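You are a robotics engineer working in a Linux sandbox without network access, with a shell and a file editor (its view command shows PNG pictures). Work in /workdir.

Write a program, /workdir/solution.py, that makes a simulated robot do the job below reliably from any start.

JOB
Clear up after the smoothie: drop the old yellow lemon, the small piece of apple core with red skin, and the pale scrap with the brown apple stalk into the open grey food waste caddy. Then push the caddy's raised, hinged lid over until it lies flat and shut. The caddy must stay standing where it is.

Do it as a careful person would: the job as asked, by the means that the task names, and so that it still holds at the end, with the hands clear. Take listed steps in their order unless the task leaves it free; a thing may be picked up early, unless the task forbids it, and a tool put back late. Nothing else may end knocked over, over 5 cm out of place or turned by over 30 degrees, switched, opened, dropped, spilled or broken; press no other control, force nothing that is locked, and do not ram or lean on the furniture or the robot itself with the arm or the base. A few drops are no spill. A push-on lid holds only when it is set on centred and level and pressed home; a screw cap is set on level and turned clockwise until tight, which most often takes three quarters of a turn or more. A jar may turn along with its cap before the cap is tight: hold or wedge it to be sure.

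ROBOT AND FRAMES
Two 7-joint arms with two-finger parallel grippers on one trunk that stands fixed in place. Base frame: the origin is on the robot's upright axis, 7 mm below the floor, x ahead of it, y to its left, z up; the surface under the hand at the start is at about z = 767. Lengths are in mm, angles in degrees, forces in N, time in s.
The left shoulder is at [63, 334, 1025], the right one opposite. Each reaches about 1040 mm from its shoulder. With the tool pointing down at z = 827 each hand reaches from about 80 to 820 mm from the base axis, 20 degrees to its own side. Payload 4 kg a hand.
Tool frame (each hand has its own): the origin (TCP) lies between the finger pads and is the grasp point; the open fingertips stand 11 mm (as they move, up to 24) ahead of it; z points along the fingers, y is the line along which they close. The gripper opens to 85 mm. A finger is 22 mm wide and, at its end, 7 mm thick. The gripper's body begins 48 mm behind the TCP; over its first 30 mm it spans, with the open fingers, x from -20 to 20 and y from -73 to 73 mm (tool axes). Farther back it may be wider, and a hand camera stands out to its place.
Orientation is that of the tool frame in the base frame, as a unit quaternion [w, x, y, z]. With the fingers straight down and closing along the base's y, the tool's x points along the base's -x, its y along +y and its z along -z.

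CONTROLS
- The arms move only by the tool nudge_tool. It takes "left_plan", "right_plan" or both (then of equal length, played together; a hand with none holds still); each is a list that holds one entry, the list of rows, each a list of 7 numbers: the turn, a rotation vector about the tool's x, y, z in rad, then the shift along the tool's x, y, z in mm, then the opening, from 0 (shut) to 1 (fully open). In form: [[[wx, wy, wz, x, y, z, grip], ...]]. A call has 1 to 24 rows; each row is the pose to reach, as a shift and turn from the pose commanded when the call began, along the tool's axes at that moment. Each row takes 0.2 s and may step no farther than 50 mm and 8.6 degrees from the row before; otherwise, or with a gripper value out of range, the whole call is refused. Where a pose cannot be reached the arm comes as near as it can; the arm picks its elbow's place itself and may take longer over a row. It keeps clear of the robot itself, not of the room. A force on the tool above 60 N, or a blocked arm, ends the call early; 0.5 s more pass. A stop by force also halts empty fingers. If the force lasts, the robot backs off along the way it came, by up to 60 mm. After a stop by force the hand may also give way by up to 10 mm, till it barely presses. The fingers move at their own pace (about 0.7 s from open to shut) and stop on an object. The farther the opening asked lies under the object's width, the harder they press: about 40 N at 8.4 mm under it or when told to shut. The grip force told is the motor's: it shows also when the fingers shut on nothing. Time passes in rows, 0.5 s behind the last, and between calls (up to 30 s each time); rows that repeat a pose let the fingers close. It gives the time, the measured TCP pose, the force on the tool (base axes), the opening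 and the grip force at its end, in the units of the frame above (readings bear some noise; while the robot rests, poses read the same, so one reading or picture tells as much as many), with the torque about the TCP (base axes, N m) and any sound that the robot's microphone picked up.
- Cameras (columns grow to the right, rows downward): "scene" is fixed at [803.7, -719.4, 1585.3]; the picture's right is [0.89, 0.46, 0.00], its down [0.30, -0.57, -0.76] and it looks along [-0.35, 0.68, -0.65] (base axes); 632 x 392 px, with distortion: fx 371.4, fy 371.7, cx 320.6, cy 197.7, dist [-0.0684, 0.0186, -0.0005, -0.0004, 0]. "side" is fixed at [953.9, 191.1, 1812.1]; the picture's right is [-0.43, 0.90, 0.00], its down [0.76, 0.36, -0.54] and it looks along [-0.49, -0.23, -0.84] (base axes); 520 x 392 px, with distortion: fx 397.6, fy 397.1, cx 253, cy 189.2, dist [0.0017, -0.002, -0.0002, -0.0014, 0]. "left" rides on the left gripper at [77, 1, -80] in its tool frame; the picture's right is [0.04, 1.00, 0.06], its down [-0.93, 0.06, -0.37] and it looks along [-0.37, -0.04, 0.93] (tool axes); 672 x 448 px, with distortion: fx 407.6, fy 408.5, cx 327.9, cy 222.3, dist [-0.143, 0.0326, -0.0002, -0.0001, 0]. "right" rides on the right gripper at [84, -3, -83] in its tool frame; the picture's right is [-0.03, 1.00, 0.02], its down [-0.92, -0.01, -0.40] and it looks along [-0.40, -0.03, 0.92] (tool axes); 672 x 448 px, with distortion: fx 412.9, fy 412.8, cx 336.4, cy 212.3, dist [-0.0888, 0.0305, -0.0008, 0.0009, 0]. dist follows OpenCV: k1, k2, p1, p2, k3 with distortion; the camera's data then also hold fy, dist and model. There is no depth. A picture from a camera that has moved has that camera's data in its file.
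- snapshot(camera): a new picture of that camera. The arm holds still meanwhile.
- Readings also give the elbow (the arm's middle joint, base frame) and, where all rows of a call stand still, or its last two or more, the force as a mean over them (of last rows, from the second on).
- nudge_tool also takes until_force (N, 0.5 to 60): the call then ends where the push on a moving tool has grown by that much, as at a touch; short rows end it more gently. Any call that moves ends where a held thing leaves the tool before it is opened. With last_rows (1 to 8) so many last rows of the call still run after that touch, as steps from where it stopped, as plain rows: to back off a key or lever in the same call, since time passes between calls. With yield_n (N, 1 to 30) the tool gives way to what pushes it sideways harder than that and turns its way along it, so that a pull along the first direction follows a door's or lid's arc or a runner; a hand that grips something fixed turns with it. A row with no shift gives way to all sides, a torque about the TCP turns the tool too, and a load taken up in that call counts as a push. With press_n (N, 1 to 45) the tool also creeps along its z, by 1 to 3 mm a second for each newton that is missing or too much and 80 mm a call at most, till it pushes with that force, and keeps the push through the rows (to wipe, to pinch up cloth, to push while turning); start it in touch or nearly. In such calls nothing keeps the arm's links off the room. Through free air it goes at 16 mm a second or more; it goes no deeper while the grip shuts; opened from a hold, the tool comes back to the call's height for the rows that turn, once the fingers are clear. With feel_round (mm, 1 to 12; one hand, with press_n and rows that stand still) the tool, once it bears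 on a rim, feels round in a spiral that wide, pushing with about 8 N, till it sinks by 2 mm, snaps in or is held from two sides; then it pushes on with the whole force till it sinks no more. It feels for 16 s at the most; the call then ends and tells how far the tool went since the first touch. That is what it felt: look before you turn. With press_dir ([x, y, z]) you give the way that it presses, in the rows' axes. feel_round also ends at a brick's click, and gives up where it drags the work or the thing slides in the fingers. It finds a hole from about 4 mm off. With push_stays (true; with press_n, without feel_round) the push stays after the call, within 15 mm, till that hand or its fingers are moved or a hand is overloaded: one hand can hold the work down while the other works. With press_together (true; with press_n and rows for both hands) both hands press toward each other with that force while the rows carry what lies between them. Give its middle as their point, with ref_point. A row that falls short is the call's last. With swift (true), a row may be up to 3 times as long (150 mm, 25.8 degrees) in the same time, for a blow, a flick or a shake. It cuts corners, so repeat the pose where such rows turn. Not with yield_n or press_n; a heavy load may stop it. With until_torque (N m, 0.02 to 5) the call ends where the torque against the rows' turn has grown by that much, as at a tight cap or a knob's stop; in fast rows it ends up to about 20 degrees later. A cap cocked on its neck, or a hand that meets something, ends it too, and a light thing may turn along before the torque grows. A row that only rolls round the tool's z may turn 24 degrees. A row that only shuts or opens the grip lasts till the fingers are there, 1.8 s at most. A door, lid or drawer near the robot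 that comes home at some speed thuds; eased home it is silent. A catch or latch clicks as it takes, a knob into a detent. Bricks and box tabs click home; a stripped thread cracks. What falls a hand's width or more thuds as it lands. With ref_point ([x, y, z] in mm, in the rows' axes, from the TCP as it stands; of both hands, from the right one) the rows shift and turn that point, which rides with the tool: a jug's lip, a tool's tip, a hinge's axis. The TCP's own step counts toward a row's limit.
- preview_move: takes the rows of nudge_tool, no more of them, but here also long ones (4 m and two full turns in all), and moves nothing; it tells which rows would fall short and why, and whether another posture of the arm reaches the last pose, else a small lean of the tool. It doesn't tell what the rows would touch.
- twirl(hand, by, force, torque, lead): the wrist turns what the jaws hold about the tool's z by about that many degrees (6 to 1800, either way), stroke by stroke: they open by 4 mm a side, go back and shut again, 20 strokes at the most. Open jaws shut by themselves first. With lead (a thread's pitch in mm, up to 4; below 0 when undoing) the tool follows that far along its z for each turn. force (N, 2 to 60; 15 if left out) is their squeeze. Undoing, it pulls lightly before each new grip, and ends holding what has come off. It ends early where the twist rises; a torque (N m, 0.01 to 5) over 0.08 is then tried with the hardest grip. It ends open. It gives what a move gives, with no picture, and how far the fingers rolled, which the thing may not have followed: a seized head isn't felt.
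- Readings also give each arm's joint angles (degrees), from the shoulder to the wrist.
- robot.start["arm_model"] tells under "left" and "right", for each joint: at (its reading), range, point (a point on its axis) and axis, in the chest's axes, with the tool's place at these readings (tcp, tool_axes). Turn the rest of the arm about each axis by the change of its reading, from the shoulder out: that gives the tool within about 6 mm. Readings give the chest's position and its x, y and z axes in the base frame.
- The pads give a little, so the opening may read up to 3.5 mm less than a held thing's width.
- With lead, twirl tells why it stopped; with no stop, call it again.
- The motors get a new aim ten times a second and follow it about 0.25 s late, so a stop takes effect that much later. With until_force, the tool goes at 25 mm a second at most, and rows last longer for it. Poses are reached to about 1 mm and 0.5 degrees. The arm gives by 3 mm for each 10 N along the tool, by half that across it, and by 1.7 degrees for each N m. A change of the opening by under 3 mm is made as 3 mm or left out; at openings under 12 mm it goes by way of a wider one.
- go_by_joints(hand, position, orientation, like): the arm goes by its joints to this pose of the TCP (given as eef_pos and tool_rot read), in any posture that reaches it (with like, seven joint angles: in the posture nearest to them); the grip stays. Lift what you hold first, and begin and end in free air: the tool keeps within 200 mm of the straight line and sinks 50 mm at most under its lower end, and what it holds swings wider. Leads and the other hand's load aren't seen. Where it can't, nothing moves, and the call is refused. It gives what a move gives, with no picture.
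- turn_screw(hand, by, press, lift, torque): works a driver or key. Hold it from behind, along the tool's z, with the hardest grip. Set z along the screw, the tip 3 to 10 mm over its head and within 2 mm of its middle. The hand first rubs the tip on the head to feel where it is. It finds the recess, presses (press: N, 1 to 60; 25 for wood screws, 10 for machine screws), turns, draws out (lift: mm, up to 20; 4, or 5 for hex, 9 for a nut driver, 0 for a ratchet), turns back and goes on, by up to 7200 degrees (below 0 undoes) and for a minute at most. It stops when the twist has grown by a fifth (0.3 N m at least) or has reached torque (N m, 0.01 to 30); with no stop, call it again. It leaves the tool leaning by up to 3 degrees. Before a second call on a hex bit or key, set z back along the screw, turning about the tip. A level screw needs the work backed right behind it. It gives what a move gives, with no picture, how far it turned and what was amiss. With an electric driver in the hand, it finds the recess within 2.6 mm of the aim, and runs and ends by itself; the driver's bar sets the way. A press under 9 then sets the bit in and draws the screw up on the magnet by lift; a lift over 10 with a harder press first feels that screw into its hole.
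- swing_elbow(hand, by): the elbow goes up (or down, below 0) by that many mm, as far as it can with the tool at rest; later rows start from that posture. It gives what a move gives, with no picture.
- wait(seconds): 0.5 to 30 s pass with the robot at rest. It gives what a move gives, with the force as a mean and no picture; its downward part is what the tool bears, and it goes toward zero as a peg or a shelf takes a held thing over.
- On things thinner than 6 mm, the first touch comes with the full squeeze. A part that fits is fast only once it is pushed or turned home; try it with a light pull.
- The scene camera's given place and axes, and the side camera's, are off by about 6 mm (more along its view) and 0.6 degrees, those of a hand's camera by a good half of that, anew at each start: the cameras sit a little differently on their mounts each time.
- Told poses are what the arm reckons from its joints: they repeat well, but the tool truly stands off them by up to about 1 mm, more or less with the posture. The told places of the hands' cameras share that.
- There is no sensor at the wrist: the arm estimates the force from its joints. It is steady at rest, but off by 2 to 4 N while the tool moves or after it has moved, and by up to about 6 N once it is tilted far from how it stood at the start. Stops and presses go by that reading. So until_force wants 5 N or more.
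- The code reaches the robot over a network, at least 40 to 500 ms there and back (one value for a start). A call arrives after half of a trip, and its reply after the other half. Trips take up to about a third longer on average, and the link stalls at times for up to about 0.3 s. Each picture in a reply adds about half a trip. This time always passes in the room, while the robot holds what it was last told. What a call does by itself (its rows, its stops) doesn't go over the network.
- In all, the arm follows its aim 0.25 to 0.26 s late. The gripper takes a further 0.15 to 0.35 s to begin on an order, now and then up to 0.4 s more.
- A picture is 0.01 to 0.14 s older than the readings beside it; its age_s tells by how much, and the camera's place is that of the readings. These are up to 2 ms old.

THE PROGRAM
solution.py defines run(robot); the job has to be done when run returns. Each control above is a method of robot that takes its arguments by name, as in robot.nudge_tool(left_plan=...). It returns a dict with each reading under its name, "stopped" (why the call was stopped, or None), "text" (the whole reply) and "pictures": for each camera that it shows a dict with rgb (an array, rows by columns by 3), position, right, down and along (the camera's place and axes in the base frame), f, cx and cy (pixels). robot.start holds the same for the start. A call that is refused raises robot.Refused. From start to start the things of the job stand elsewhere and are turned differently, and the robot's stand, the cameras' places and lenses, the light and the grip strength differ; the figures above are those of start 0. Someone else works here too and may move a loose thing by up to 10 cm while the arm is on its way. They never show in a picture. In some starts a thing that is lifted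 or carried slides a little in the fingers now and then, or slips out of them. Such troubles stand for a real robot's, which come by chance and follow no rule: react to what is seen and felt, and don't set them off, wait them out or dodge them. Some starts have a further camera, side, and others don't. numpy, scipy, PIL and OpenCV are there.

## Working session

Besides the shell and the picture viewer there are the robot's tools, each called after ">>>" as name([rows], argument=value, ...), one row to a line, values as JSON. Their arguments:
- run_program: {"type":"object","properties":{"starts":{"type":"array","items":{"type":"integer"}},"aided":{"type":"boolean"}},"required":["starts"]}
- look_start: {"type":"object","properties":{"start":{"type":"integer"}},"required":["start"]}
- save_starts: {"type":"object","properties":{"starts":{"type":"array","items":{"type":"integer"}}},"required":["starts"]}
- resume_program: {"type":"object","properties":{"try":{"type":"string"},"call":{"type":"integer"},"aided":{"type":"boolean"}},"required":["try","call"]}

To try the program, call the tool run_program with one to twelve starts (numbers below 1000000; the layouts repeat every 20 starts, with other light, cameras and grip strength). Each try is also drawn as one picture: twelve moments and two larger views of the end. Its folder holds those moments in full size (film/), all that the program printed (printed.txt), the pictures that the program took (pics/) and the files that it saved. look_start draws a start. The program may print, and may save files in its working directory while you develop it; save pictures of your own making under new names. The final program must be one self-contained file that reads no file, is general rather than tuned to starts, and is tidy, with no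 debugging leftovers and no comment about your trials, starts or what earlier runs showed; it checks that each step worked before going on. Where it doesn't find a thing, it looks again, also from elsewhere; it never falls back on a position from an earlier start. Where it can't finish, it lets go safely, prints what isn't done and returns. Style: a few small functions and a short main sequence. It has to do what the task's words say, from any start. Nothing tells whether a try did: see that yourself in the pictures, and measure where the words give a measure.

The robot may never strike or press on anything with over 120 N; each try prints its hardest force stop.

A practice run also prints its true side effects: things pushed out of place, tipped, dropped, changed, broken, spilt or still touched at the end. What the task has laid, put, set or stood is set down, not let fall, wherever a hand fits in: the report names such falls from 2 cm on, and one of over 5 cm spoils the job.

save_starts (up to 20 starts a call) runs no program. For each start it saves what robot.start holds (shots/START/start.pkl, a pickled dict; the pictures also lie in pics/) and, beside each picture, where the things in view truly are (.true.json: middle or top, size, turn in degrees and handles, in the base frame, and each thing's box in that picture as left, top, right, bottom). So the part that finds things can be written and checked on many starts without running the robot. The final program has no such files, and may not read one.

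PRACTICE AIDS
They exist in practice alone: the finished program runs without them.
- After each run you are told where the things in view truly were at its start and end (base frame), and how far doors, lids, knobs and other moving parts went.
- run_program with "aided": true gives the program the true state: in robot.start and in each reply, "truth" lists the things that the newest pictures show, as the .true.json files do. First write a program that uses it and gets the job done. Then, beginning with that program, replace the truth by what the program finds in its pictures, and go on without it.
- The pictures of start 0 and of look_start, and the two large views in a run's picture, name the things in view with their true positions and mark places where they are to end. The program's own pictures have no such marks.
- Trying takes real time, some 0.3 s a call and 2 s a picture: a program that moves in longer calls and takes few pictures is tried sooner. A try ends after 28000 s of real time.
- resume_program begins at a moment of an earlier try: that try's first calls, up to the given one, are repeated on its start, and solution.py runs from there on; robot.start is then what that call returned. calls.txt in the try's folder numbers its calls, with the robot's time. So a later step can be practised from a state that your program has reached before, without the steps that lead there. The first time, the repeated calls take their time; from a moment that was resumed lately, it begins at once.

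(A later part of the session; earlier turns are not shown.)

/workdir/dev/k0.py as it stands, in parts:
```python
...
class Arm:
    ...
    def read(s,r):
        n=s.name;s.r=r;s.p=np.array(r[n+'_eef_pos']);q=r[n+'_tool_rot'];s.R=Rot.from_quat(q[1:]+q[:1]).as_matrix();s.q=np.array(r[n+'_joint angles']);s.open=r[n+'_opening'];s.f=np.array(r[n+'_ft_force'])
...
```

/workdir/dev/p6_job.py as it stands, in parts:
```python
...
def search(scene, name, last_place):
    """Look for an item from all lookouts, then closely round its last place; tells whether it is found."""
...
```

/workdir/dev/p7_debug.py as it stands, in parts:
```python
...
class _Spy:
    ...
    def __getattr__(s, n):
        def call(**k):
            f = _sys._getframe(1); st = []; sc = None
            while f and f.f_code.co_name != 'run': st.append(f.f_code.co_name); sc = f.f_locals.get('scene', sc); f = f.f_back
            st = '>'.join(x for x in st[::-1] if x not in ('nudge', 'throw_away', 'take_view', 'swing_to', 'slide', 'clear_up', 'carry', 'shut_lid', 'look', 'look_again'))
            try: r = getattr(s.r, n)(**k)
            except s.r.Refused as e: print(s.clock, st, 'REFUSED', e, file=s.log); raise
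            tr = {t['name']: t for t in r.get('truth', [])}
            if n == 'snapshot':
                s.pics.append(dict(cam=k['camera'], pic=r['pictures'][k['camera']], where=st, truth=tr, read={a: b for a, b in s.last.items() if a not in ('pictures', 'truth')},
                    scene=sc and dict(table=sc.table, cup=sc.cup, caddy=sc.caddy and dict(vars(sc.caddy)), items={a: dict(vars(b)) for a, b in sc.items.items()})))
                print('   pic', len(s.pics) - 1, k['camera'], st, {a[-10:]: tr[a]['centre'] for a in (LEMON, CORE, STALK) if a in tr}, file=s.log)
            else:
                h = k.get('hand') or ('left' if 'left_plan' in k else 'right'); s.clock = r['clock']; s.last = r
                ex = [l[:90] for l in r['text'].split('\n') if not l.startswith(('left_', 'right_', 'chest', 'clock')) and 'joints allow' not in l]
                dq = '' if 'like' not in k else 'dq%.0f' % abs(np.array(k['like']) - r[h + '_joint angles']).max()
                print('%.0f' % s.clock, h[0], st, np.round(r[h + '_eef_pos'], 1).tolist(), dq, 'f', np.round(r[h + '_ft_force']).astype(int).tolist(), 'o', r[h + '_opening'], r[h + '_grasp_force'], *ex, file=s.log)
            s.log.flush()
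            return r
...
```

>>> run_program(starts=[216,214,236,256,234,246,224,225,227,228,231,237])

```text
start 216: the program ran to its end; ended at 508 s after 223 calls; force stops 0; side effects: none; picture: runs/039_start216/film.png
truly, at the start (base frame, mm): apple core scrap middle [864.0, -133.0, 775.0], turned -133.0 degrees; apple stalk scrap middle [856.0, 66.0, 773.0], turned 41.0 degrees; lemon middle [523.0, -17.0, 788.0], turned 172.0 degrees; food waste caddy lid middle [369.0, -347.0, 1053.0], turned to 85.0 degrees (shut 0.0, open 108.0); food waste caddy handle middle [368.0, -347.0, 918.0], turned to -94.0 degrees (shut -94.0, open 94.0); apple piece middle [684.0, 155.0, 932.0], turned -89.0 degrees; apple piece middle [684.0, 170.0, 909.0], turned -91.0 degrees; apple piece middle [709.0, 181.0, 935.0], turned -94.0 degrees; apple piece middle [690.0, 134.0, 927.0], turned 127.0 degrees; raspberry middle [705.0, 131.0, 931.0], turned 172.0 degrees; apple piece middle [727.0, 159.0, 931.0], turned -93.0 degrees; apple piece middle [724.0, 141.0, 938.0], turned 52.0 degrees
truly, at the end (base frame, mm): apple core scrap middle [441.0, -341.0, 768.0], turned -142.0 degrees; apple stalk scrap middle [441.0, -313.0, 770.0], turned -109.0 degrees; lemon middle [473.0, -266.0, 789.0], turned -86.0 degrees; food waste caddy lid middle [461.0, -320.0, 961.0], turned to -0.0 degrees (shut 0.0, open 108.0)
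truly, parts that move: food waste caddy lid turns from 0 (shut) to 108 (open) degrees: 85 at the start, -0 to 85 on the way, -0 at the end; food waste caddy handle turns from -94 (shut) to 94 (open) degrees: -94 at the start, -94 to -94 on the way, -94 at the end; steel tall-cup rotor turns from 0 (shut) to 360 (open) degrees: -0 at the start, -0 to -0 on the way, -0 at the end
clock 508 real 773 cpu 122 pics 37

start 214: the program ran to its end; ended at 572 s after 208 calls; force stops 0; side effects: none; picture: runs/039_start214/film.png
truly, at the start (base frame, mm): apple core scrap middle [807.0, 204.0, 766.0], turned -126.0 degrees; caddy top [620.0, -243.0, 757.0], turned -33.0 degrees; apple stalk scrap middle [900.0, 24.0, 764.0], turned 83.0 degrees; lemon middle [629.0, 50.0, 783.0], turned -90.0 degrees; food waste caddy lid middle [670.0, -166.0, 1037.0], turned to 85.0 degrees (shut 0.0, open 108.0)
truly, at the end (base frame, mm): apple core scrap middle [580.0, -188.0, 763.0], turned -68.0 degrees; caddy top [620.0, -243.0, 757.0], turned -33.0 degrees; apple stalk scrap middle [685.0, -282.0, 762.0], turned -157.0 degrees; lemon middle [640.0, -229.0, 787.0], turned 111.0 degrees; food waste caddy lid middle [619.0, -244.0, 947.0], turned to -0.0 degrees (shut 0.0, open 108.0)
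truly, parts that move: food waste caddy lid turns from 0 (shut) to 108 (open) degrees: 85 at the start, -0 to 85 on the way, -0 at the end; food waste caddy handle turns from -94 (shut) to 94 (open) degrees: -94 at the start, -94 to -94 on the way, -94 at the end; steel tall-cup rotor turns from 0 (shut) to 360 (open) degrees: -0 at the start, -0 to -0 on the way, -0 at the end
clock 572 real 761 cpu 115 pics 37

start 236: the program ran to its end; ended at 693 s after 295 calls; force stops 0; side effects: none; picture: runs/039_start236/film.png
truly, at the start (base frame, mm): apple core scrap middle [864.0, -133.0, 775.0], turned -133.0 degrees; caddy top [460.0, -321.0, 765.0], turned 106.0 degrees; apple stalk scrap middle [856.0, 66.0, 773.0], turned 41.0 degrees; lemon middle [523.0, -17.0, 788.0], turned 172.0 degrees; food waste caddy lid middle [369.0, -347.0, 1053.0], turned to 85.0 degrees (shut 0.0, open 108.0); food waste caddy handle middle [368.0, -347.0, 918.0], turned to -94.0 degrees (shut -94.0, open 94.0); apple piece middle [684.0, 155.0, 932.0], turned -89.0 degrees; apple piece middle [684.0, 170.0, 909.0], turned -91.0 degrees; apple piece middle [709.0, 181.0, 935.0], turned -94.0 degrees; apple piece middle [690.0, 134.0, 927.0], turned 127.0 degrees; raspberry middle [705.0, 131.0, 931.0], turned 172.0 degrees
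truly, at the end (base frame, mm): apple core scrap middle [421.0, -375.0, 772.0], turned -64.0 degrees; caddy top [460.0, -320.0, 765.0], turned 106.0 degrees; apple stalk scrap middle [408.0, -298.0, 770.0], turned -17.0 degrees; lemon middle [474.0, -254.0, 789.0], turned -30.0 degrees; food waste caddy lid middle [461.0, -320.0, 961.0], turned to -0.0 degrees (shut 0.0, open 108.0)
truly, parts that move: food waste caddy lid turns from 0 (shut) to 108 (open) degrees: 85 at the start, -0 to 85 on the way, -0 at the end; food waste caddy handle turns from -94 (shut) to 94 (open) degrees: -94 at the start, -94 to -94 on the way, -94 at the end; steel tall-cup rotor turns from 0 (shut) to 360 (open) degrees: -0 at the start, -0 to -0 on the way, -0 at the end
Trying again, as the apple core scrap slipped out of the fingers.
clock 693 real 924 cpu 165 pics 51

start 256: the program ran to its end; ended at 590 s after 239 calls; force stops 0; side effects: none; picture: runs/039_start256/film.png
truly, at the start (base frame, mm): apple core scrap middle [864.0, -133.0, 775.0], turned -133.0 degrees; apple stalk scrap middle [856.0, 66.0, 773.0], turned 41.0 degrees; lemon middle [523.0, -17.0, 788.0], turned 172.0 degrees; food waste caddy lid middle [369.0, -347.0, 1053.0], turned to 85.0 degrees (shut 0.0, open 108.0); food waste caddy handle middle [368.0, -347.0, 918.0], turned to -94.0 degrees (shut -94.0, open 94.0); apple piece middle [690.0, 134.0, 927.0], turned 127.0 degrees; raspberry middle [705.0, 131.0, 931.0], turned 172.0 degrees; apple piece middle [724.0, 141.0, 938.0], turned 52.0 degrees
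truly, at the end (base frame, mm): apple core scrap middle [431.0, -327.0, 768.0], turned 86.0 degrees; apple stalk scrap middle [440.0, -298.0, 769.0], turned 79.0 degrees; lemon middle [415.0, -272.0, 789.0], turned 32.0 degrees; food waste caddy lid middle [461.0, -320.0, 961.0], turned to -0.0 degrees (shut 0.0, open 108.0)
truly, parts that move: food waste caddy lid turns from 0 (shut) to 108 (open) degrees: 85 at the start, -0 to 85 on the way, -0 at the end; food waste caddy handle turns from -94 (shut) to 94 (open) degrees: -94 at the start, -94 to -94 on the way, -94 at the end; steel tall-cup rotor turns from 0 (shut) to 360 (open) degrees: -0 at the start, -0 to -0 on the way, -0 at the end
clock 590 real 824 cpu 122 pics 43

start 234: the program ran to its end; ended at 479 s after 204 calls; force stops 0; side effects: none; picture: runs/039_start234/film.png
truly, at the start (base frame, mm): apple core scrap middle [807.0, 204.0, 766.0], turned -126.0 degrees; caddy top [620.0, -243.0, 757.0], turned -33.0 degrees; apple stalk scrap middle [900.0, 24.0, 764.0], turned 83.0 degrees; lemon middle [629.0, 50.0, 783.0], turned -90.0 degrees; food waste caddy lid middle [670.0, -166.0, 1037.0], turned to 85.0 degrees (shut 0.0, open 108.0)
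truly, at the end (base frame, mm): apple core scrap middle [567.0, -258.0, 760.0], turned 78.0 degrees; caddy top [621.0, -241.0, 757.0], turned -33.0 degrees; apple stalk scrap middle [659.0, -267.0, 761.0], turned 21.0 degrees; lemon middle [647.0, -220.0, 787.0], turned 105.0 degrees; food waste caddy lid middle [620.0, -242.0, 947.0], turned to -0.0 degrees (shut 0.0, open 108.0)
truly, parts that move: food waste caddy lid turns from 0 (shut) to 108 (open) degrees: 85 at the start, -0 to 85 on the way, -0 at the end; food waste caddy handle turns from -94 (shut) to 94 (open) degrees: -94 at the start, -94 to -94 on the way, -94 at the end; steel tall-cup rotor turns from 0 (shut) to 360 (open) degrees: -0 at the start, -0 to -0 on the way, -0 at the end
clock 479 real 700 cpu 114 pics 37

start 246: the program ran to its end; ended at 562 s after 236 calls; force stops 0; side effects: none; picture: runs/039_start246/film.png
truly, at the start (base frame, mm): apple core scrap middle [905.0, 43.0, 765.0], turned -128.0 degrees; caddy top [626.0, -340.0, 755.0], turned -19.0 degrees; apple stalk scrap middle [977.0, 121.0, 762.0], turned -76.0 degrees; lemon middle [540.0, -145.0, 778.0], turned -132.0 degrees; food waste caddy lid middle [657.0, -248.0, 1051.0], turned to 85.0 degrees (shut 0.0, open 108.0)
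truly, at the end (base frame, mm): apple core scrap middle [668.0, -305.0, 762.0], turned -10.0 degrees; lemon middle [619.0, -350.0, 782.0], turned 86.0 degrees; food waste caddy lid middle [626.0, -341.0, 956.0], turned to -0.0 degrees (shut 0.0, open 108.0)
truly, parts that move: food waste caddy lid turns from 0 (shut) to 108 (open) degrees: 85 at the start, -0 to 85 on the way, -0 at the end; food waste caddy handle turns from -94 (shut) to 94 (open) degrees: -94 at the start, -94 to -94 on the way, -94 at the end; steel tall-cup rotor turns from 0 (shut) to 360 (open) degrees: -0 at the start, -0 to -0 on the way, -0 at the end
clock 562 real 793 cpu 114 pics 39

start 224: the program ran to its end; ended at 776 s after 337 calls; force stops 0; side effects: none; picture: runs/039_start224/film.png
truly, at the start (base frame, mm): apple core scrap middle [698.0, 408.0, 780.0], turned 39.0 degrees; caddy top [562.0, -172.0, 771.0], turned 57.0 degrees; apple stalk scrap middle [612.0, 209.0, 779.0], turned 32.0 degrees; lemon middle [292.0, 309.0, 796.0], turned -109.0 degrees; food waste caddy lid middle [485.0, -123.0, 1048.0], turned to 85.0 degrees (shut 0.0, open 108.0); food waste caddy handle middle [485.0, -122.0, 918.0], turned to -94.0 degrees (shut -94.0, open 94.0)
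truly, at the end (base frame, mm): apple core scrap middle [560.0, -221.0, 774.0], turned 81.0 degrees; caddy top [562.0, -172.0, 771.0], turned 57.0 degrees; apple stalk scrap middle [589.0, -210.0, 780.0], turned 86.0 degrees; lemon middle [575.0, -133.0, 800.0], turned 94.0 degrees; food waste caddy lid middle [563.0, -172.0, 960.0], turned to -0.0 degrees (shut 0.0, open 108.0); apple piece middle [533.0, 482.0, 941.0], turned -85.0 degrees; apple piece middle [512.0, 452.0, 938.0], turned -80.0 degrees; apple piece middle [554.0, 445.0, 944.0], turned 61.0 degrees; apple piece middle [521.0, 432.0, 933.0], turned 136.0 degrees; raspberry middle [536.0, 432.0, 937.0], turned -179.0 degrees; apple piece middle [554.0, 463.0, 937.0], turned -85.0 degrees; raspberry middle [540.0, 451.0, 930.0], turned -77.0 degrees; raspberry middle [533.0, 467.0, 924.0], turned 62.0 degrees; apple piece middle [510.0, 467.0, 915.0], turned -82.0 degrees
truly, parts that move: food waste caddy lid turns from 0 (shut) to 108 (open) degrees: 85 at the start, -0 to 85 on the way, -0 at the end; food waste caddy handle turns from -94 (shut) to 94 (open) degrees: -94 at the start, -94 to -94 on the way, -94 at the end; steel tall-cup rotor turns from 0 (shut) to 360 (open) degrees: -0 at the start, -0 to -0 on the way, -0 at the end
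Trying again, as the apple core scrap slipped out of the fingers.
Trying again, as the fingers got no good hold of the apple core scrap.
clock 776 real 1069 cpu 206 pics 57

start 225: the program ran to its end; ended at 571 s after 213 calls; force stops 0; side effects: none; picture: runs/039_start225/film.png
truly, at the start (base frame, mm): apple core scrap middle [967.0, 180.0, 770.0], turned 29.0 degrees; caddy top [440.0, 4.0, 761.0], turned -95.0 degrees; apple stalk scrap middle [856.0, 275.0, 768.0], turned -75.0 degrees; lemon middle [540.0, 205.0, 787.0], turned 46.0 degrees; food waste caddy lid middle [536.0, -5.0, 1054.0], turned to 85.0 degrees (shut 0.0, open 108.0); food waste caddy handle middle [537.0, -6.0, 916.0], turned to -94.0 degrees (shut -94.0, open 94.0); food waste caddy middle [440.0, 4.0, 854.0], turned -95.0 degrees
truly, at the end (base frame, mm): apple core scrap middle [408.0, -45.0, 767.0], turned -148.0 degrees; caddy top [440.0, 5.0, 761.0], turned -96.0 degrees; apple stalk scrap middle [502.0, -33.0, 764.0], turned -40.0 degrees; lemon middle [402.0, 64.0, 788.0], turned -118.0 degrees; food waste caddy lid middle [439.0, 5.0, 960.0], turned to -0.0 degrees (shut 0.0, open 108.0)
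truly, parts that move: food waste caddy lid turns from 0 (shut) to 108 (open) degrees: 85 at the start, -0 to 85 on the way, -0 at the end; food waste caddy handle turns from -94 (shut) to 94 (open) degrees: -94 at the start, -94 to -94 on the way, -94 at the end; steel tall-cup rotor turns from 0 (shut) to 360 (open) degrees: -0 at the start, -0 to -0 on the way, -0 at the end
clock 571 real 751 cpu 109 pics 37

start 227: the program ran to its end; ended at 506 s after 204 calls; force stops 0; side effects: none; picture: runs/039_start227/film.png
truly, at the start (base frame, mm): apple core scrap middle [838.0, 25.0, 773.0], turned 8.0 degrees; caddy top [557.0, -382.0, 763.0], turned 89.0 degrees; apple stalk scrap middle [890.0, -87.0, 771.0], turned -30.0 degrees; lemon middle [601.0, 8.0, 786.0], turned -88.0 degrees; food waste caddy lid middle [468.0, -380.0, 1034.0], turned to 85.0 degrees (shut 0.0, open 108.0); food waste caddy handle middle [467.0, -379.0, 906.0], turned to -94.0 degrees (shut -94.0, open 94.0)
truly, at the end (base frame, mm): apple core scrap middle [562.0, -392.0, 770.0], turned 55.0 degrees; caddy top [557.0, -382.0, 763.0], turned 89.0 degrees; apple stalk scrap middle [528.0, -390.0, 766.0], turned -164.0 degrees; lemon middle [515.0, -440.0, 800.0], turned 71.0 degrees; food waste caddy lid middle [558.0, -382.0, 947.0], turned to -0.0 degrees (shut 0.0, open 108.0)
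truly, parts that move: food waste caddy lid turns from 0 (shut) to 108 (open) degrees: 85 at the start, -0 to 85 on the way, -0 at the end; food waste caddy handle turns from -94 (shut) to 94 (open) degrees: -94 at the start, -94 to -94 on the way, -94 at the end; steel tall-cup rotor turns from 0 (shut) to 360 (open) degrees: -0 at the start, -0 to -0 on the way, -0 at the end
clock 506 real 742 cpu 123 pics 37

start 228: the program ran to its end; ended at 502 s after 211 calls; force stops 0; side effects: none; picture: runs/039_start228/film.png
truly, at the start (base frame, mm): apple core scrap middle [927.0, 97.0, 778.0], turned 46.0 degrees; caddy top [557.0, -342.0, 768.0], turned 33.0 degrees; apple stalk scrap middle [921.0, -80.0, 776.0], turned -53.0 degrees; lemon middle [534.0, 122.0, 794.0], turned 146.0 degrees; food waste caddy lid middle [510.0, -270.0, 1030.0], turned to 85.0 degrees (shut 0.0, open 108.0); food waste caddy handle middle [510.0, -269.0, 907.0], turned to -94.0 degrees (shut -94.0, open 94.0); food waste caddy middle [557.0, -342.0, 852.0], turned 33.0 degrees
truly, at the end (base frame, mm): apple core scrap middle [583.0, -285.0, 775.0], turned -91.0 degrees; apple stalk scrap middle [536.0, -282.0, 772.0], turned 109.0 degrees; lemon middle [575.0, -345.0, 798.0], turned -114.0 degrees; food waste caddy lid middle [558.0, -343.0, 946.0], turned to -0.0 degrees (shut 0.0, open 108.0)
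truly, parts that move: food waste caddy lid turns from 0 (shut) to 108 (open) degrees: 85 at the start, -0 to 85 on the way, -0 at the end; food waste caddy handle turns from -94 (shut) to 94 (open) degrees: -94 at the start, -94 to -94 on the way, -94 at the end; steel tall-cup rotor turns from 0 (shut) to 360 (open) degrees: -0 at the start, -0 to -0 on the way, -0 at the end
clock 502 real 775 cpu 124 pics 37

start 231: the program ran to its end; ended at 460 s after 197 calls; force stops 0; side effects: none; picture: runs/039_start231/film.png
truly, at the start (base frame, mm): apple core scrap middle [828.0, 112.0, 775.0], turned -3.0 degrees; caddy top [536.0, -109.0, 766.0], turned -99.0 degrees; apple stalk scrap middle [806.0, 223.0, 773.0], turned 74.0 degrees; lemon middle [651.0, 127.0, 788.0], turned -99.0 degrees; food waste caddy lid middle [632.0, -124.0, 1062.0], turned to 85.0 degrees (shut 0.0, open 108.0)
truly, at the end (base frame, mm): apple core scrap middle [516.0, -46.0, 772.0], turned -116.0 degrees; apple stalk scrap middle [516.0, -126.0, 769.0], turned 117.0 degrees; lemon middle [573.0, -136.0, 789.0], turned -110.0 degrees; food waste caddy lid middle [535.0, -108.0, 967.0], turned to -0.0 degrees (shut 0.0, open 108.0)
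truly, parts that move: food waste caddy lid turns from 0 (shut) to 108 (open) degrees: 85 at the start, -0 to 85 on the way, -0 at the end; food waste caddy handle turns from -94 (shut) to 94 (open) degrees: -94 at the start, -94 to -94 on the way, -94 at the end
clock 460 real 688 cpu 104 pics 37

start 237: the program ran to its end; ended at 513 s after 198 calls; force stops 0; side effects: none; picture: runs/039_start237/film.png
truly, at the start (base frame, mm): apple core scrap middle [885.0, 88.0, 775.0], turned -26.0 degrees; caddy top [501.0, -448.0, 765.0], turned -58.0 degrees; apple stalk scrap middle [868.0, 25.0, 773.0], turned 84.0 degrees; lemon middle [432.0, 105.0, 791.0], turned -169.0 degrees; food waste caddy lid middle [576.0, -401.0, 1034.0], turned to 85.0 degrees (shut 0.0, open 108.0); apple piece middle [611.0, 215.0, 932.0], turned -89.0 degrees; apple piece middle [611.0, 231.0, 910.0], turned -91.0 degrees; apple piece middle [636.0, 241.0, 935.0], turned -93.0 degrees; apple piece middle [618.0, 194.0, 927.0], turned 127.0 degrees; raspberry middle [632.0, 192.0, 931.0], turned 173.0 degrees; raspberry middle [639.0, 210.0, 925.0], turned -86.0 degrees; apple piece middle [651.0, 202.0, 938.0], turned 52.0 degrees; apple piece middle [655.0, 220.0, 931.0], turned -93.0 degrees; tall blender cup middle [633.0, 217.0, 882.0], turned 166.0 degrees; food waste caddy handle middle [577.0, -401.0, 908.0], turned to -94.0 degrees (shut -94.0, open 94.0); apple piece middle [636.0, 411.0, 776.0], turned -60.0 degrees
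truly, at the end (base frame, mm): apple core scrap middle [530.0, -465.0, 772.0], turned -84.0 degrees; caddy top [500.0, -449.0, 765.0], turned -59.0 degrees; apple stalk scrap middle [503.0, -384.0, 769.0], turned 97.0 degrees; lemon middle [498.0, -513.0, 791.0], turned 160.0 degrees; food waste caddy lid middle [500.0, -449.0, 948.0], turned to -0.0 degrees (shut 0.0, open 108.0)
truly, parts that move: food waste caddy lid turns from 0 (shut) to 108 (open) degrees: 85 at the start, -0 to 85.1 on the way, -0 at the end; food waste caddy handle turns from -94 (shut) to 94 (open) degrees: -94 at the start, -94 to -94 on the way, -94 at the end; steel tall-cup rotor turns from 0 (shut) to 360 (open) degrees: -0 at the start, -0 to -0 on the way, -0 at the end
clock 513 real 739 cpu 114 pics 37
```

```bash
cd /workdir/dev; python3 sm.py 039; grep -n "release>set_grip" ../runs/039_start246/log.txt | cut -c1-170; grep -n "pic .* right" ../runs/039_start246/log.txt | tail -8 | cut -c1-80; grep "fit_caddy" ../runs/039_start256/log.txt; for s in 236 224; do echo == $s; n=$(grep -n "search>take_stock>tour" ../runs/039_start$s/log.txt | head -1 | cut -d: -f1); ./lg 039_start$s $((n-30)) $n 200 | grep -v "plan_\|withdraw>move_to"| sed 's/try_to_carry>//'; done
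```

```text
039_start214 tab 753.0>753.0 (753) [r c0.0 t0 n16 pk4 o60.4>60.4 F4.0>3.6 try_to_carry] 
     !277 try_to_carry>take_hold stopped in row 15 (right hand): the force on the tool changed by as m
     [r c2.9 t42 n3 pk27 o29.6>29.6 F26.7>26.7 try_to_carry] 
     !364 try_to_carry>take_hold stopped in row 13 (left hand): the force on the tool changed by as mu
     [l c1.0 t33 n4 pk35 o8.4>8.4 F35.3>34.6 try_to_carry] refused 0 maxdq 14 press 2 stock 3
039_start216 tab 769.0>762.0 (761) [r c0.0 t0 n20 pk4 o53.3>53.3 F3.3>3.3 try_to_carry] 
     !240 try_to_carry>take_hold stopped in row 14 (right hand): the force on the tool changed by as m
     [r c3.6 t39 n5 pk21 o23.6>22.3 F20.8>36.1 try_to_carry] 
     !326 try_to_carry>take_hold stopped in row 15 (right hand): the force on the tool changed by as m
     [r c9.4 t54 n6 pk33 o9.3>8.7 F33.1>32.5 try_to_carry] refused 0 maxdq 17 press 1 stock 3
039_start224 tab 767.5>767.2 (767) [r c0.0 t0 n34 pk2 o58.0>57.5 F2.1>1.4 try_to_carry] 
     !268 try_to_carry>take_hold stopped in row 14 (left hand): the force on the tool changed by as mu
     
     !290 try_to_carry>set_down stopped in row 18 (left hand): the force on the tool changed by as mu
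     [l c0.0 t0 n4 pk21 o20.0>19.2 F20.9>19.3 try_to_carry] 
     !334 try_to_carry>take_hold stopped in row 14 (right hand): the force on the tool changed by as m
     
     !339 try_to_carry>lift stopped in row 1 (right hand): the held thing left the tool; the comm
     [r c2.7 t21 n2 pk20 o19.5>2.0 F20.4>0.0 try_to_carry] 
     !451 try_to_carry>take_hold stopped in row 12 (right hand): the force on the tool changed by as m
     [r c2.7 t30 n7 pk8 o10.8>56.0 F0.1>0.1 try_to_carry] 
     !516 try_to_carry>take_hold stopped in row 15 (left hand): the force on the tool changed by as mu
     [l c0.7 t9 n3 pk20 o24.5>22.8 F19.8>17.5 try_to_carry] 
     !595 try_to_carry>take_hold stopped in row 14 (right hand): the force on the tool changed by as m
     [r c0.7 t18 n5 pk16 o9.2>8.8 F16.5>15.9 try_to_carry] refused 0 maxdq 19 press 2 stock 4
039_start225 tab 765.5>756.6 (757) [l c0.1 t6 n16 pk4 o60.0>60.0 F4.1>4.3 try_to_carry] 
     !268 try_to_carry>take_hold stopped in row 15 (left hand): the force on the tool changed by as mu
     [l c3.1 t42 n6 pk36 o23.3>22.8 F36.1>32.9 try_to_carry] 
     !359 try_to_carry>take_hold stopped in row 13 (left hand): the force on the tool changed by as mu
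     [l c0.4 t21 n3 pk45 o8.4>8.4 F44.6>42.6 try_to_carry] refused 0 maxdq 20 press 1 stock 3
039_start227 tab 756.0>758.4 (759) [r c0.0 t0 n16 pk4 o54.7>54.7 F3.5>3.7 try_to_carry] 
     !245 try_to_carry>take_hold stopped in row 14 (right hand): the force on the tool changed by as m
     
     !253 try_to_carry>take_hold>grip_firmly>set_grip stopped in row 1 (right hand): the held thing left the tool; the comm
     [r c3.4 t39 n6 pk17 o24.3>24.3 F17.2>17.0 try_to_carry] 
     !329 try_to_carry>take_hold stopped in row 13 (right hand): the force on the tool changed by as m
     [r c1.4 t33 n4 pk27 o9.6>9.6 F27.4>27.5 try_to_carry] refused 0 maxdq 16 press 2 stock 3
039_start228 tab 767.0>764.3 (764) [r c0.0 t0 n19 pk4 o58.4>58.4 F3.9>3.2 try_to_carry] 
     !255 try_to_carry>take_hold stopped in row 15 (right hand): the force on the tool changed by as m
     [r c4.5 t54 n7 pk33 o23.6>23.6 F33.0>32.1 try_to_carry] 
     !333 try_to_carry>take_hold stopped in row 14 (right hand): the force on the tool changed by as m
     [r c1.6 t39 n3 pk18 o9.2>9.2 F17.8>17.6 try_to_carry] refused 0 maxdq 26 press 1 stock 3
039_start231 tab 757.5>761.3 (761) [l c0.2 t15 n4 pk15 o54.9>53.9 F14.9>10.5 try_to_carry] 
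     !204 try_to_carry>take_hold stopped in row 16 (left hand): the force on the tool changed by as mu
     [l c1.9 t21 n5 pk19 o24.8>24.5 F18.6>17.0 try_to_carry] 
     !277 try_to_carry>take_hold stopped in row 13 (left hand): the force on the tool changed by as mu
     
     !286 try_to_carry>take_hold>grip_firmly>set_grip stopped in row 2 (left hand): the held thing left the tool; the comma
     [l c7.9 t6 n5 pk41 o11.2>9.1 F40.8>20.1 try_to_carry] refused 0 maxdq 17 press 2 stock 3
039_start234 tab 761.0>752.9 (753) [r c0.0 t0 n22 pk3 o60.4>60.4 F3.3>2.8 try_to_carry] 
     !239 try_to_carry>take_hold stopped in row 13 (right hand): the force on the tool changed by as m
     [r c2.9 t42 n5 pk30 o22.4>21.6 F30.5>25.8 try_to_carry] 
     !316 try_to_carry>take_hold stopped in row 13 (left hand): the force on the tool changed by as mu
     [l c0.9 t33 n3 pk19 o8.8>8.4 F18.7>17.6 try_to_carry] refused 0 maxdq 17 press 1 stock 3
039_start236 tab 761.0>761.5 (761) [r c0.0 t0 n16 pk4 o53.6>53.6 F3.7>3.8 try_to_carry] 
     !248 try_to_carry>take_hold stopped in row 15 (right hand): the force on the tool changed by as m
     [r c3.5 t39 n3 pk21 o30.8>0.0 F21.3>77.2 try_to_carry] 
     !512 try_to_carry>take_hold stopped in row 14 (right hand): the force on the tool changed by as m
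     
     !518 try_to_carry>take_hold>grip_firmly>set_grip stopped in row 1 (right hand): the held thing left the tool; the comm
     [r c9.6 t54 n6 pk57 o8.7>8.5 F57.4>59.2 try_to_carry] refused 2 maxdq 18 press 1 stock 4
039_start237 tab 756.0>760.4 (761) [r c0.0 t0 n19 pk4 o58.4>58.4 F3.5>2.8 try_to_carry] 
     !250 try_to_carry>take_hold stopped in row 15 (right hand): the force on the tool changed by as m
     [r c4.5 t42 n3 pk23 o23.1>22.5 F22.6>19.8 try_to_carry] 
     !337 try_to_carry>take_hold stopped in row 16 (right hand): the force on the tool changed by as m
     [r c2.4 t42 n4 pk45 o8.4>8.4 F45.2>44.9 try_to_carry] refused 0 maxdq 17 press 1 stock 3
039_start246 tab 749.5>751.5 (751) [r c0.9 t28 n13 pk4 o53.1>53.1 F4.1>3.8 try_to_carry] 
     !234 try_to_carry>take_hold stopped in row 15 (right hand): the force on the tool changed by as m
     [r c3.0 t42 n5 pk21 o22.7>22.1 F21.0>17.7 try_to_carry] 
     !314 try_to_carry>take_hold stopped in row 15 (left hand): the force on the tool changed by as mu
     
     !336 try_to_carry>set_down stopped in row 18 (left hand): the force on the tool changed by as mu
     [l c3.0 t51 n3 pk18 o8.3>8.3 F18.2>18.0 try_to_carry] 
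     !378 try_to_carry>take_hold stopped in row 14 (right hand): the force on the tool changed by as m
     [r c0.4 t21 n3 pk21 o8.3>8.3 F20.7>21.0 try_to_carry] refused 0 maxdq 13 press 2 stock 3
039_start256 tab 759.0>762.9 (761) [r c0.0 t0 n28 pk3 o53.7>53.7 F2.6>2.5 try_to_carry] 
     !288 try_to_carry>take_hold stopped in row 15 (right hand): the force on the tool changed by as m
     
     !294 try_to_carry>take_hold>grip_firmly>set_grip stopped in row 2 (right hand): the held thing left the tool; the comm
     [r c4.0 t42 n6 pk26 o23.1>23.1 F25.9>25.2 try_to_carry] 
     !390 try_to_carry>take_hold stopped in row 14 (right hand): the force on the tool changed by as m
     [r c9.8 t54 n8 pk14 o8.7>8.7 F13.0>13.0 try_to_carry] refused 0 maxdq 18 press 1 stock 3
100:196 r try_to_carry>drop>release>set_grip [627.1, -349.1, 927.6]  f [0, 1, 2] o 74.2 0.1 heard: thud
143:270 r try_to_carry>drop>release>set_grip [626.7, -349.3, 925.9]  f [0, 1, 3] o 49.9 0.0
184:338 l try_to_carry>set_down>release>set_grip [801.4, -12.1, 782.1]  f [-2, 1, -2] o 50.6 0.0
228:423 r try_to_carry>drop>release>set_grip [627.4, -348.5, 925.8]  f [0, 0, 3] o 49.6 0.2 heard: thud
206:   pic 21 right try_to_carry>take_hold>line_up>sight_near {}
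224:   pic 23 right try_to_carry>drop>approach_caddy>caddy_has_moved {}
246:   pic 28 right take_stock>tour {}
248:   pic 29 right take_stock>tour {}
252:   pic 30 right take_stock>tour {}
265:   pic 33 right push_lid>approach_caddy>caddy_has_moved {}
275:   pic 36 right push_lid>see_lid {}
279:   pic 38 right push_lid>see_lid {}
   # fit_caddy (263, ([457.2, -321.8, 759.0], 196, 1.022))
   # fit_caddy (268, ([461.7, -319.6, 762.9], 196, 1.018))
   # fit_caddy (64, ([452.3, -321.1, 762.9], 197, 1.018))
   # fit_caddy (72, ([453.2, -325.0, 762.9], 196, 1.018))
   # fit_caddy (75, ([451.7, -321.0, 762.9], 196, 1.018))
   # fit_caddy (204, ([461.6, -319.7, 762.9], 196, 1.022))
   # fit_caddy (71, ([456.4, -320.4, 762.9], 196, 1.022))
== 236
260 r lift>go [843.5, -138.3, 823.1]  f [-1, 0, 0] o 30.8 20.6
262 r go [814.4, -147.4, 911.4]  f [0, -1, 1] o 30.8 21.1
270 r drop>approach_caddy>approach>move_to [821.5, -191.4, 962.8] dq5 f [-1, -2, 2] o 30.8 20.5
270.1 drop>approach_caddy>approach>move_to REFUSED it found no way there; nothing moved
276 r drop>approach_caddy>approach>move_to [730.4, -231.1, 940.5]  f [-2, -3, 3] o 30.8 20.3
275.8 drop>approach_caddy>approach>move_to REFUSED it found no way there; nothing moved
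281 r drop>approach_caddy>approach>move_to [759.0, -327.5, 1066.0]  f [-2, -2, 2] o 30.8 20.2
285 r drop>approach_caddy>approach>move_to [584.1, -265.2, 1061.7] dq1 f [-1, -1, 0] o 30.8 19.7
287 r drop>approach_caddy>approach>move_to [470.4, -318.6, 1039.8] dq2 f [-1, -1, 0] o 30.8 19.8
288 r drop>approach_caddy>approach>go [471.7, -318.1, 1040.4]  f [-1, 0, 0] o 30.8 20.3
   pic 15 left drop>approach_caddy>caddy_has_moved 
   pic 16 right drop>approach_caddy>caddy_has_moved 
   pic 17 scene drop>approach_caddy>caddy_has_moved 
   # fit_caddy (68, ([460.5, -321.6, 761.5], 196, 1.023))
293 r drop [471.3, -318.8, 962.3]  f [1, -1, 0] o 27.1 0.0 heard: thud stopped in row 12 (right hand): the held thing left the tool; 
294 r drop>note>keep_hold>grip_firmly>set_grip [471.2, -318.8, 961.9]  f [1, -1, 1] o 24.4 0.0
295 r drop>note>keep_hold>grip_firmly>set_grip [471.4, -318.7, 963.2]  f [1, -2, 1] o 21.2 0.1
296 r drop>note>keep_hold>grip_firmly>set_grip [471.4, -318.8, 961.9]  f [0, -2, 1] o 18.4 0.2
298 r drop>note>keep_hold>grip_firmly>set_grip [471.2, -318.8, 962.8]  f [0, -2, 1] o 15.2 0.0
299 r drop>note>keep_hold>grip_firmly>set_grip [471.2, -318.8, 962.9]  f [0, -2, 1] o 11.3 0.1
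301 r drop>note>keep_hold>grip_firmly>set_grip [471.4, -318.8, 961.9]  f [0, -1, 1] o 8.1 0.1
302 r drop>note>keep_hold>grip_firmly>set_grip [471.4, -318.8, 961.9]  f [0, -1, 1] o 5.5 0.1
304 r drop>note>keep_hold>grip_firmly>set_grip [471.4, -318.8, 961.9]  f [0, -1, 1] o 10.8 0.0
305 r drop>note>keep_hold>grip_firmly>set_grip [471.4, -318.8, 961.9]  f [0, -1, 1] o 0.0 77.2
318 r withdraw>set_grip [399.7, -540.4, 1340.5]  f [-2, -2, 2] o 85.1 0.2
322 l search>take_stock>tour>move_to [429.6, 394.5, 1297.1] dq12 f [1, -2, 0] o 85.1 0.1
== 224
320 r take_hold>line_up>approach>move_to [719.9, -179.9, 1070.1] dq2 f [-1, 0, 0] o 85.2 0.1
322 r take_hold>line_up>approach>move_to [649.7, 177.0, 919.4] dq0 f [1, 0, 1] o 85.2 0.1
323 r take_hold>line_up>approach>go [649.3, 177.3, 919.2]  f [1, 0, 0] o 85.2 0.0
   pic 22 right take_hold>line_up>sight_near 
   # sight_near ('core scrap', [681.3, 201.8, 774.2], 461, 'axis', 40, 'w 20.9')
326 r take_hold>line_up>approach>move_to [664.7, 185.9, 922.6] dq2 f [0, 0, -2] o 85.2 0.0
327 r take_hold>line_up>approach>go [665.4, 186.3, 923.5]  f [0, 0, -1] o 85.2 0.1
328 r take_hold>line_up>go [678.2, 196.0, 840.8]  f [-1, 1, 1] o 66.5 0.1
   pic 23 right take_hold>line_up>sight_near 
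   # sight_near ('core scrap', [681.4, 202.0, 774.2], 444, 'axis', 43, 'w 20.5')
330 r take_hold [682.0, 201.5, 818.8]  f [0, 0, 2] o 38.5 0.1
334 r take_hold [682.5, 200.8, 799.4]  f [-2, 0, 3] o 38.5 0.4 stopped in row 14 (right hand): touch; the
335 r take_hold>set_grip [682.6, 201.3, 800.4]  f [-2, 1, 3] o 25.5 0.4
337 r take_hold>grip_firmly>set_grip [682.1, 201.8, 800.5]  f [-2, 1, 4] o 22.0 1.0
338 r take_hold>grip_firmly>set_grip [682.5, 200.3, 800.8]  f [-2, 1, 4] o 19.5 20.4
339 r lift [682.4, 199.8, 800.3]  f [-1, -1, 3] o 28.0 2.1 stopped in row 1 (right hand): the held thing left the tool; 
340 r lift>note>keep_hold>grip_firmly>set_grip [682.5, 199.9, 801.0]  f [-1, 1, 2] o 19.5 9.9
341 r lift>note>keep_hold>grip_firmly>set_grip [682.6, 199.8, 800.9]  f [-1, 1, 2] o 19.5 20.6
344 r lift>rest [682.5, 199.8, 800.9]  f [-1, 1, 2] o 19.5 20.5
345 r lift>go [678.3, 197.6, 830.9]  f [0, 1, -2] o 19.5 21.1
347 r go [664.7, 185.2, 922.6]  f [0, 0, -1] o 19.5 21.5
354 r drop>approach_caddy>approach>move_to [710.2, 59.7, 997.5] dq10 f [3, -4, 0] o 11.5 0.0 heard: thud stopped (right hand): the held thing left the tool; 
355 r drop>approach_caddy>approach>move_to>note>keep_hold>grip_firmly>set_grip [704.7, 68.9, 997.2]  f [0, 0, 1] o 10.0 0.0
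357 r drop>approach_caddy>approach>move_to>note>keep_hold>grip_firmly>set_grip [704.3, 69.2, 996.5]  f [0, 0, 1] o 6.8 0.1
358 r drop>approach_caddy>approach>move_to>note>keep_hold>grip_firmly>set_grip [704.3, 69.2, 996.5]  f [0, 1, 1] o 2.0 0.0
368 r withdraw>set_grip [399.9, -540.1, 1339.9]  f [0, 0, -1] o 84.8 0.0
372 l search>take_stock>tour>move_to [428.5, 393.7, 1295.9] dq12 f [0, 0, 1] o 85.2 0.0
```

View /workdir/runs/039_start246/film.png

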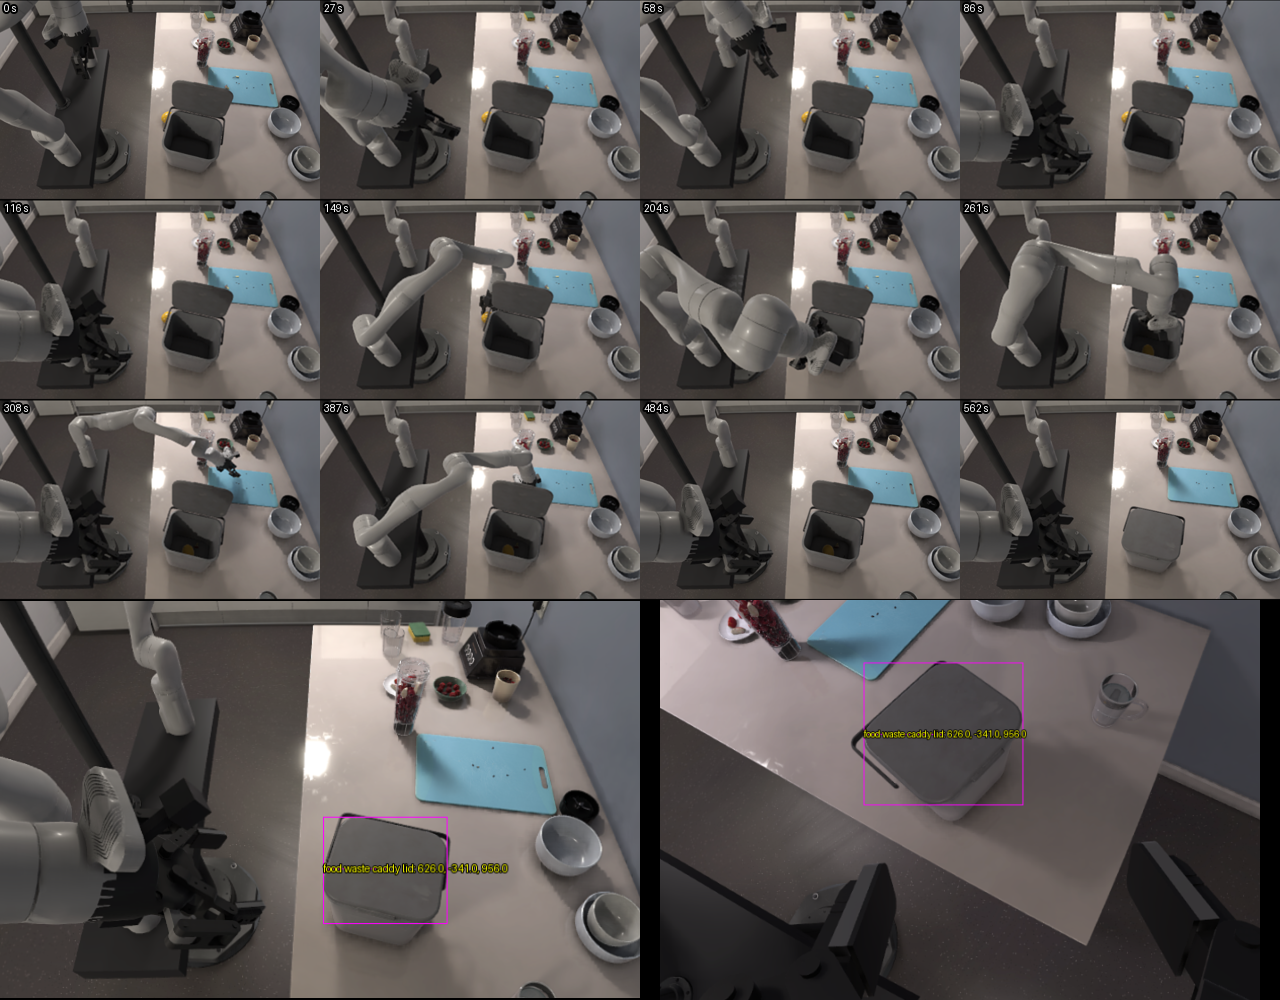

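```bash
cd /workdir/dev && sed -i "s/'clear_up', 'carry'/'clear_up', 'try_to_carry', 'note', 'carry'/" p7_debug.py && grep -n " 42[0-9]\.\| 43[0-9]\." ../runs/039_start246/calls.txt; cat > ../solution.py <<'E'
import numpy as np
def run(robot):
    for d in (0, 30, -60):
        robot.nudge_tool(right_plan=[[[0, 0, 0, d / 2, 0, -15, 1], [0, 0, 0, d, 0, -30, 1]]])
        s = robot.snapshot(camera='right')
        print([(x['name'], x.get('centre')) for x in s['truth'] if 'scrap' in x['name'] or 'lemon' in x['name']])
E
```

```text
177:177 421.2 s nudge_tool
178:178 422.8 s nudge_tool
179:179 424.6 s nudge_tool
180:180 431.0 s go_by_joints
181:181 435.6 s go_by_joints
182:182 437.2 s nudge_tool
```

>>> resume_program(try="039_start246", call=179, aided=true)

```text
start 246: the program ran to its end; ended at 428 s after 6 calls; force stops 0; side effects: none; picture: runs/040_start246/film.png
truly, at the start (base frame, mm): apple core scrap middle [905.0, 43.0, 765.0], turned -128.0 degrees; caddy top [626.0, -340.0, 755.0], turned -19.0 degrees; apple stalk scrap middle [977.0, 121.0, 762.0], turned -76.0 degrees; lemon middle [540.0, -145.0, 778.0], turned -132.0 degrees; food waste caddy lid middle [657.0, -248.0, 1051.0], turned to 85.0 degrees (shut 0.0, open 108.0)
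truly, at the end (base frame, mm): apple core scrap middle [668.0, -305.0, 762.0], turned -11.0 degrees; caddy top [626.0, -340.0, 755.0], turned -19.0 degrees; apple stalk scrap middle [691.0, -381.0, 759.0], turned -23.0 degrees; lemon middle [619.0, -350.0, 782.0], turned 86.0 degrees; food waste caddy lid middle [657.0, -249.0, 1051.0], turned to 85.0 degrees (shut 0.0, open 108.0); food waste caddy handle middle [658.0, -247.0, 912.0], turned to -94.0 degrees (shut -94.0, open 94.0); food waste caddy middle [626.0, -340.0, 850.0], turned -19.0 degrees
truly, parts that move: food waste caddy lid turns from 0 (shut) to 108 (open) degrees: 85 at the start, 85 to 85 on the way, 85 at the end; food waste caddy handle turns from -94 (shut) to 94 (open) degrees: -94 at the start, -94 to -94 on the way, -94 at the end; steel tall-cup rotor turns from 0 (shut) to 360 (open) degrees: -0 at the start, -0 to -0 on the way, -0 at the end
[('apple core scrap', [668.0, -305.0, 762.0]), ('apple stalk scrap', [691.0, -381.0, 759.0]), ('lemon', [619.0, -350.0, 782.0])]
[('apple core scrap', [668.0, -305.0, 762.0]), ('apple stalk scrap', [691.0, -381.0, 759.0]), ('lemon', [619.0, -350.0, 782.0])]
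[('apple core scrap', [668.0, -305.0, 762.0]), ('apple stalk scrap', [691.0, -381.0, 759.0]), ('lemon', [619.0, -350.0, 782.0])]
```

```bash
cd /workdir/dev && sed -i 's/try_to_carry>//; s/>note>/>/' ../runs/039_*/log.txt && python3 - <<'E'
import glob,re
for f in sorted(glob.glob('/workdir/runs/03[3459]_start*/log.txt')):
    L=open(f).read().split('\n')
    i=[k for k,l in enumerate(L) if 'grip_softly' in l]
    if not i: continue
    j=i[0]; k=j
    while 'grip_softly' in L[k]: k+=1
    w=[l for l in L[:j] if "sight_near ('lemon" in l][-1].split("'w ")[1][:4]
    o=[re.search(r' o (\S+) (\S+)',l).groups() for l in L[j:k]]
    print(f[-11:-8],w,'first',o[2],'last',o[-1],'d %.1f'%(float(o[-1][0])-float(w)),len(o),end=' || ' if int(f[-9])%2 else '\n')
E
grep grip_softly ../runs/039_start231/log.txt | cut -c1-120; grep "sight_near ('lemon" ../runs/039_start231/log.txt;  grep grip_softly ../runs/039_start224/log.txt | sed 's/.* o //' | tr '\n' ';'
```

```text
120 54.8 first ('55.9', '0.0') last ('54.4', '2.9') d -0.4 13
121 59.9 first ('61.2', '0.3') last ('56.8', '3.8') d -3.1 22 || 123 56.0 first ('57.2', '0.0') last ('53.6', '3.2') d -2.4 16 || 127 55.2 first ('56.4', '0.1') last ('54.4', '3.8') d -0.8 10 || 135 56.5 first ('58.0', '0.2') last ('55.1', '2.6') d -1.4 22 || 199 55.4 first ('57.2', '0.1') last ('53.6', '2.3') d -1.8 34 || 200 55.0 first ('56.5', '0.1') last ('54.4', '3.3') d -0.6 10
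201 60.4 first ('62.5', '0.0') last ('57.4', '3.1') d -3.0 22 || 202 54.8 first ('55.9', '0.0') last ('54.1', '2.2') d -0.7 31
203 54.7 first ('56.6', '0.1') last ('53.4', '3.2') d -1.3 16 || 204 60.9 first ('62.4', '0.0') last ('57.6', '4.3') d -3.3 19
205 57.5 first ('59.6', '4.0') last ('59.6', '4.4') d 2.1 4 || 206 54.5 first ('56.3', '0.1') last ('52.8', '4.0') d -1.7 16
207 56.1 first ('57.3', '0.0') last ('54.7', '6.4') d -1.4 10 || 208 60.9 first ('62.3', '0.0') last ('58.9', '3.5') d -2.0 19
209 56.2 first ('58.0', '0.0') last ('53.5', '2.4') d -2.7 26 || 210 56.1 first ('57.2', '0.0') last ('54.1', '3.3') d -2.0 23
211 52.1 first ('53.5', '1.2') last ('53.3', '4.1') d 1.2 16 || 212 59.0 first ('60.5', '0.1') last ('57.5', '3.8') d -1.5 16
213 57.8 first ('59.2', '0.1') last ('56.4', '3.4') d -1.4 25 || 214 63.3 first ('65.2', '0.0') last ('60.4', '3.5') d -2.9 16
215 56.5 first ('58.3', '0.0') last ('55.2', '3.8') d -1.3 16 || 216 54.8 first ('56.4', '0.0') last ('53.3', '3.3') d -1.5 22
217 59.6 first ('61.2', '0.1') last ('58.3', '3.9') d -1.3 13 || 218 60.3 first ('61.9', '0.1') last ('58.7', '2.1') d -1.6 28
219 54.2 first ('56.0', '0.0') last ('53.6', '3.3') d -0.6 13 || 226 53.1 first ('54.5', '0.0') last ('52.4', '3.7') d -0.7 13
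232 59.6 first ('61.2', '0.1') last ('57.5', '2.8') d -2.1 24
235 56.9 first ('58.3', '0.0') last ('55.2', '2.9') d -1.7 22 || 238 60.5 first ('61.9', '0.1') last ('58.3', '4.1') d -2.2 16
214 63.4 first ('65.2', '0.0') last ('60.4', '4.0') d -3.0 16
216 54.9 first ('56.4', '0.0') last ('53.3', '3.3') d -1.6 20
224 59.5 first ('61.2', '0.0') last ('58.0', '2.1') d -1.5 34
225 62.5 first ('64.1', '0.0') last ('60.0', '4.1') d -2.5 16 || 227 55.6 first ('57.0', '0.1') last ('54.7', '3.5') d -0.9 16 || 228 60.0 first ('62.0', '0.0') last ('58.4', '3.9') d -1.6 19
231 50.1 first ('54.9', '15.0') last ('54.9', '14.9') d 4.8 4 || 234 63.6 first ('65.2', '0.0') last ('60.4', '3.3') d -3.2 22
236 53.9 first ('55.2', '0.3') last ('53.6', '3.7') d -0.3 16
237 61.3 first ('63.2', '0.1') last ('58.4', '3.5') d -2.9 19 || 246 53.0 first ('54.4', '0.0') last ('53.1', '4.1') d 0.1 13
256 55.0 first ('56.4', '0.4') last ('53.7', '2.6') d -1.3 28
133 l take_hold>grip_softly>set_grip [648.8, 120.6, 787.3]  f [0, 0, 1] o 59.1 0.1
134 l take_hold>grip_softly>set_grip [648.8, 120.7, 787.7]  f [-1, 0, 2] o 55.6 6.3
136 l take_hold>grip_softly>set_grip [649.1, 120.7, 787.9]  f [0, 0, 2] o 54.9 15.0
138 l take_hold>grip_softly>rest [649.1, 120.7, 787.9]  f [0, 0, 2] o 54.9 14.9
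   # sight_near ('lemon', [649.3, 120.3, 761.3], 2559, 'axis', 59, 'w 50.2')
   # sight_near ('lemon', [649.0, 119.9, 761.3], 2587, 'axis', 62, 'w 50.1')
69.2 0.0;64.0 0.0;61.2 0.0;67.2 0.0;63.2 0.2;60.5 0.4;67.2 0.0;62.5 0.0;59.2 0.3;65.2 0.1;61.2 0.0;58.5 0.4;64.5 0.1;60.5 0.0;58.0 0.9;64.0 0.1;60.0 0.0;58.0 1.0;64.8 0.2;59.5 0.0;58.0 2.5;64.8 0.1;59.5 0.1;58.0 2.2;64.8 0.1;59.5 0.0;58.0 1.7;64.8 0.0;59.5 0.0;58.0 2.1;64.8 0.0;59.5 0.0;58.0 2.2;58.0 2.1;
```

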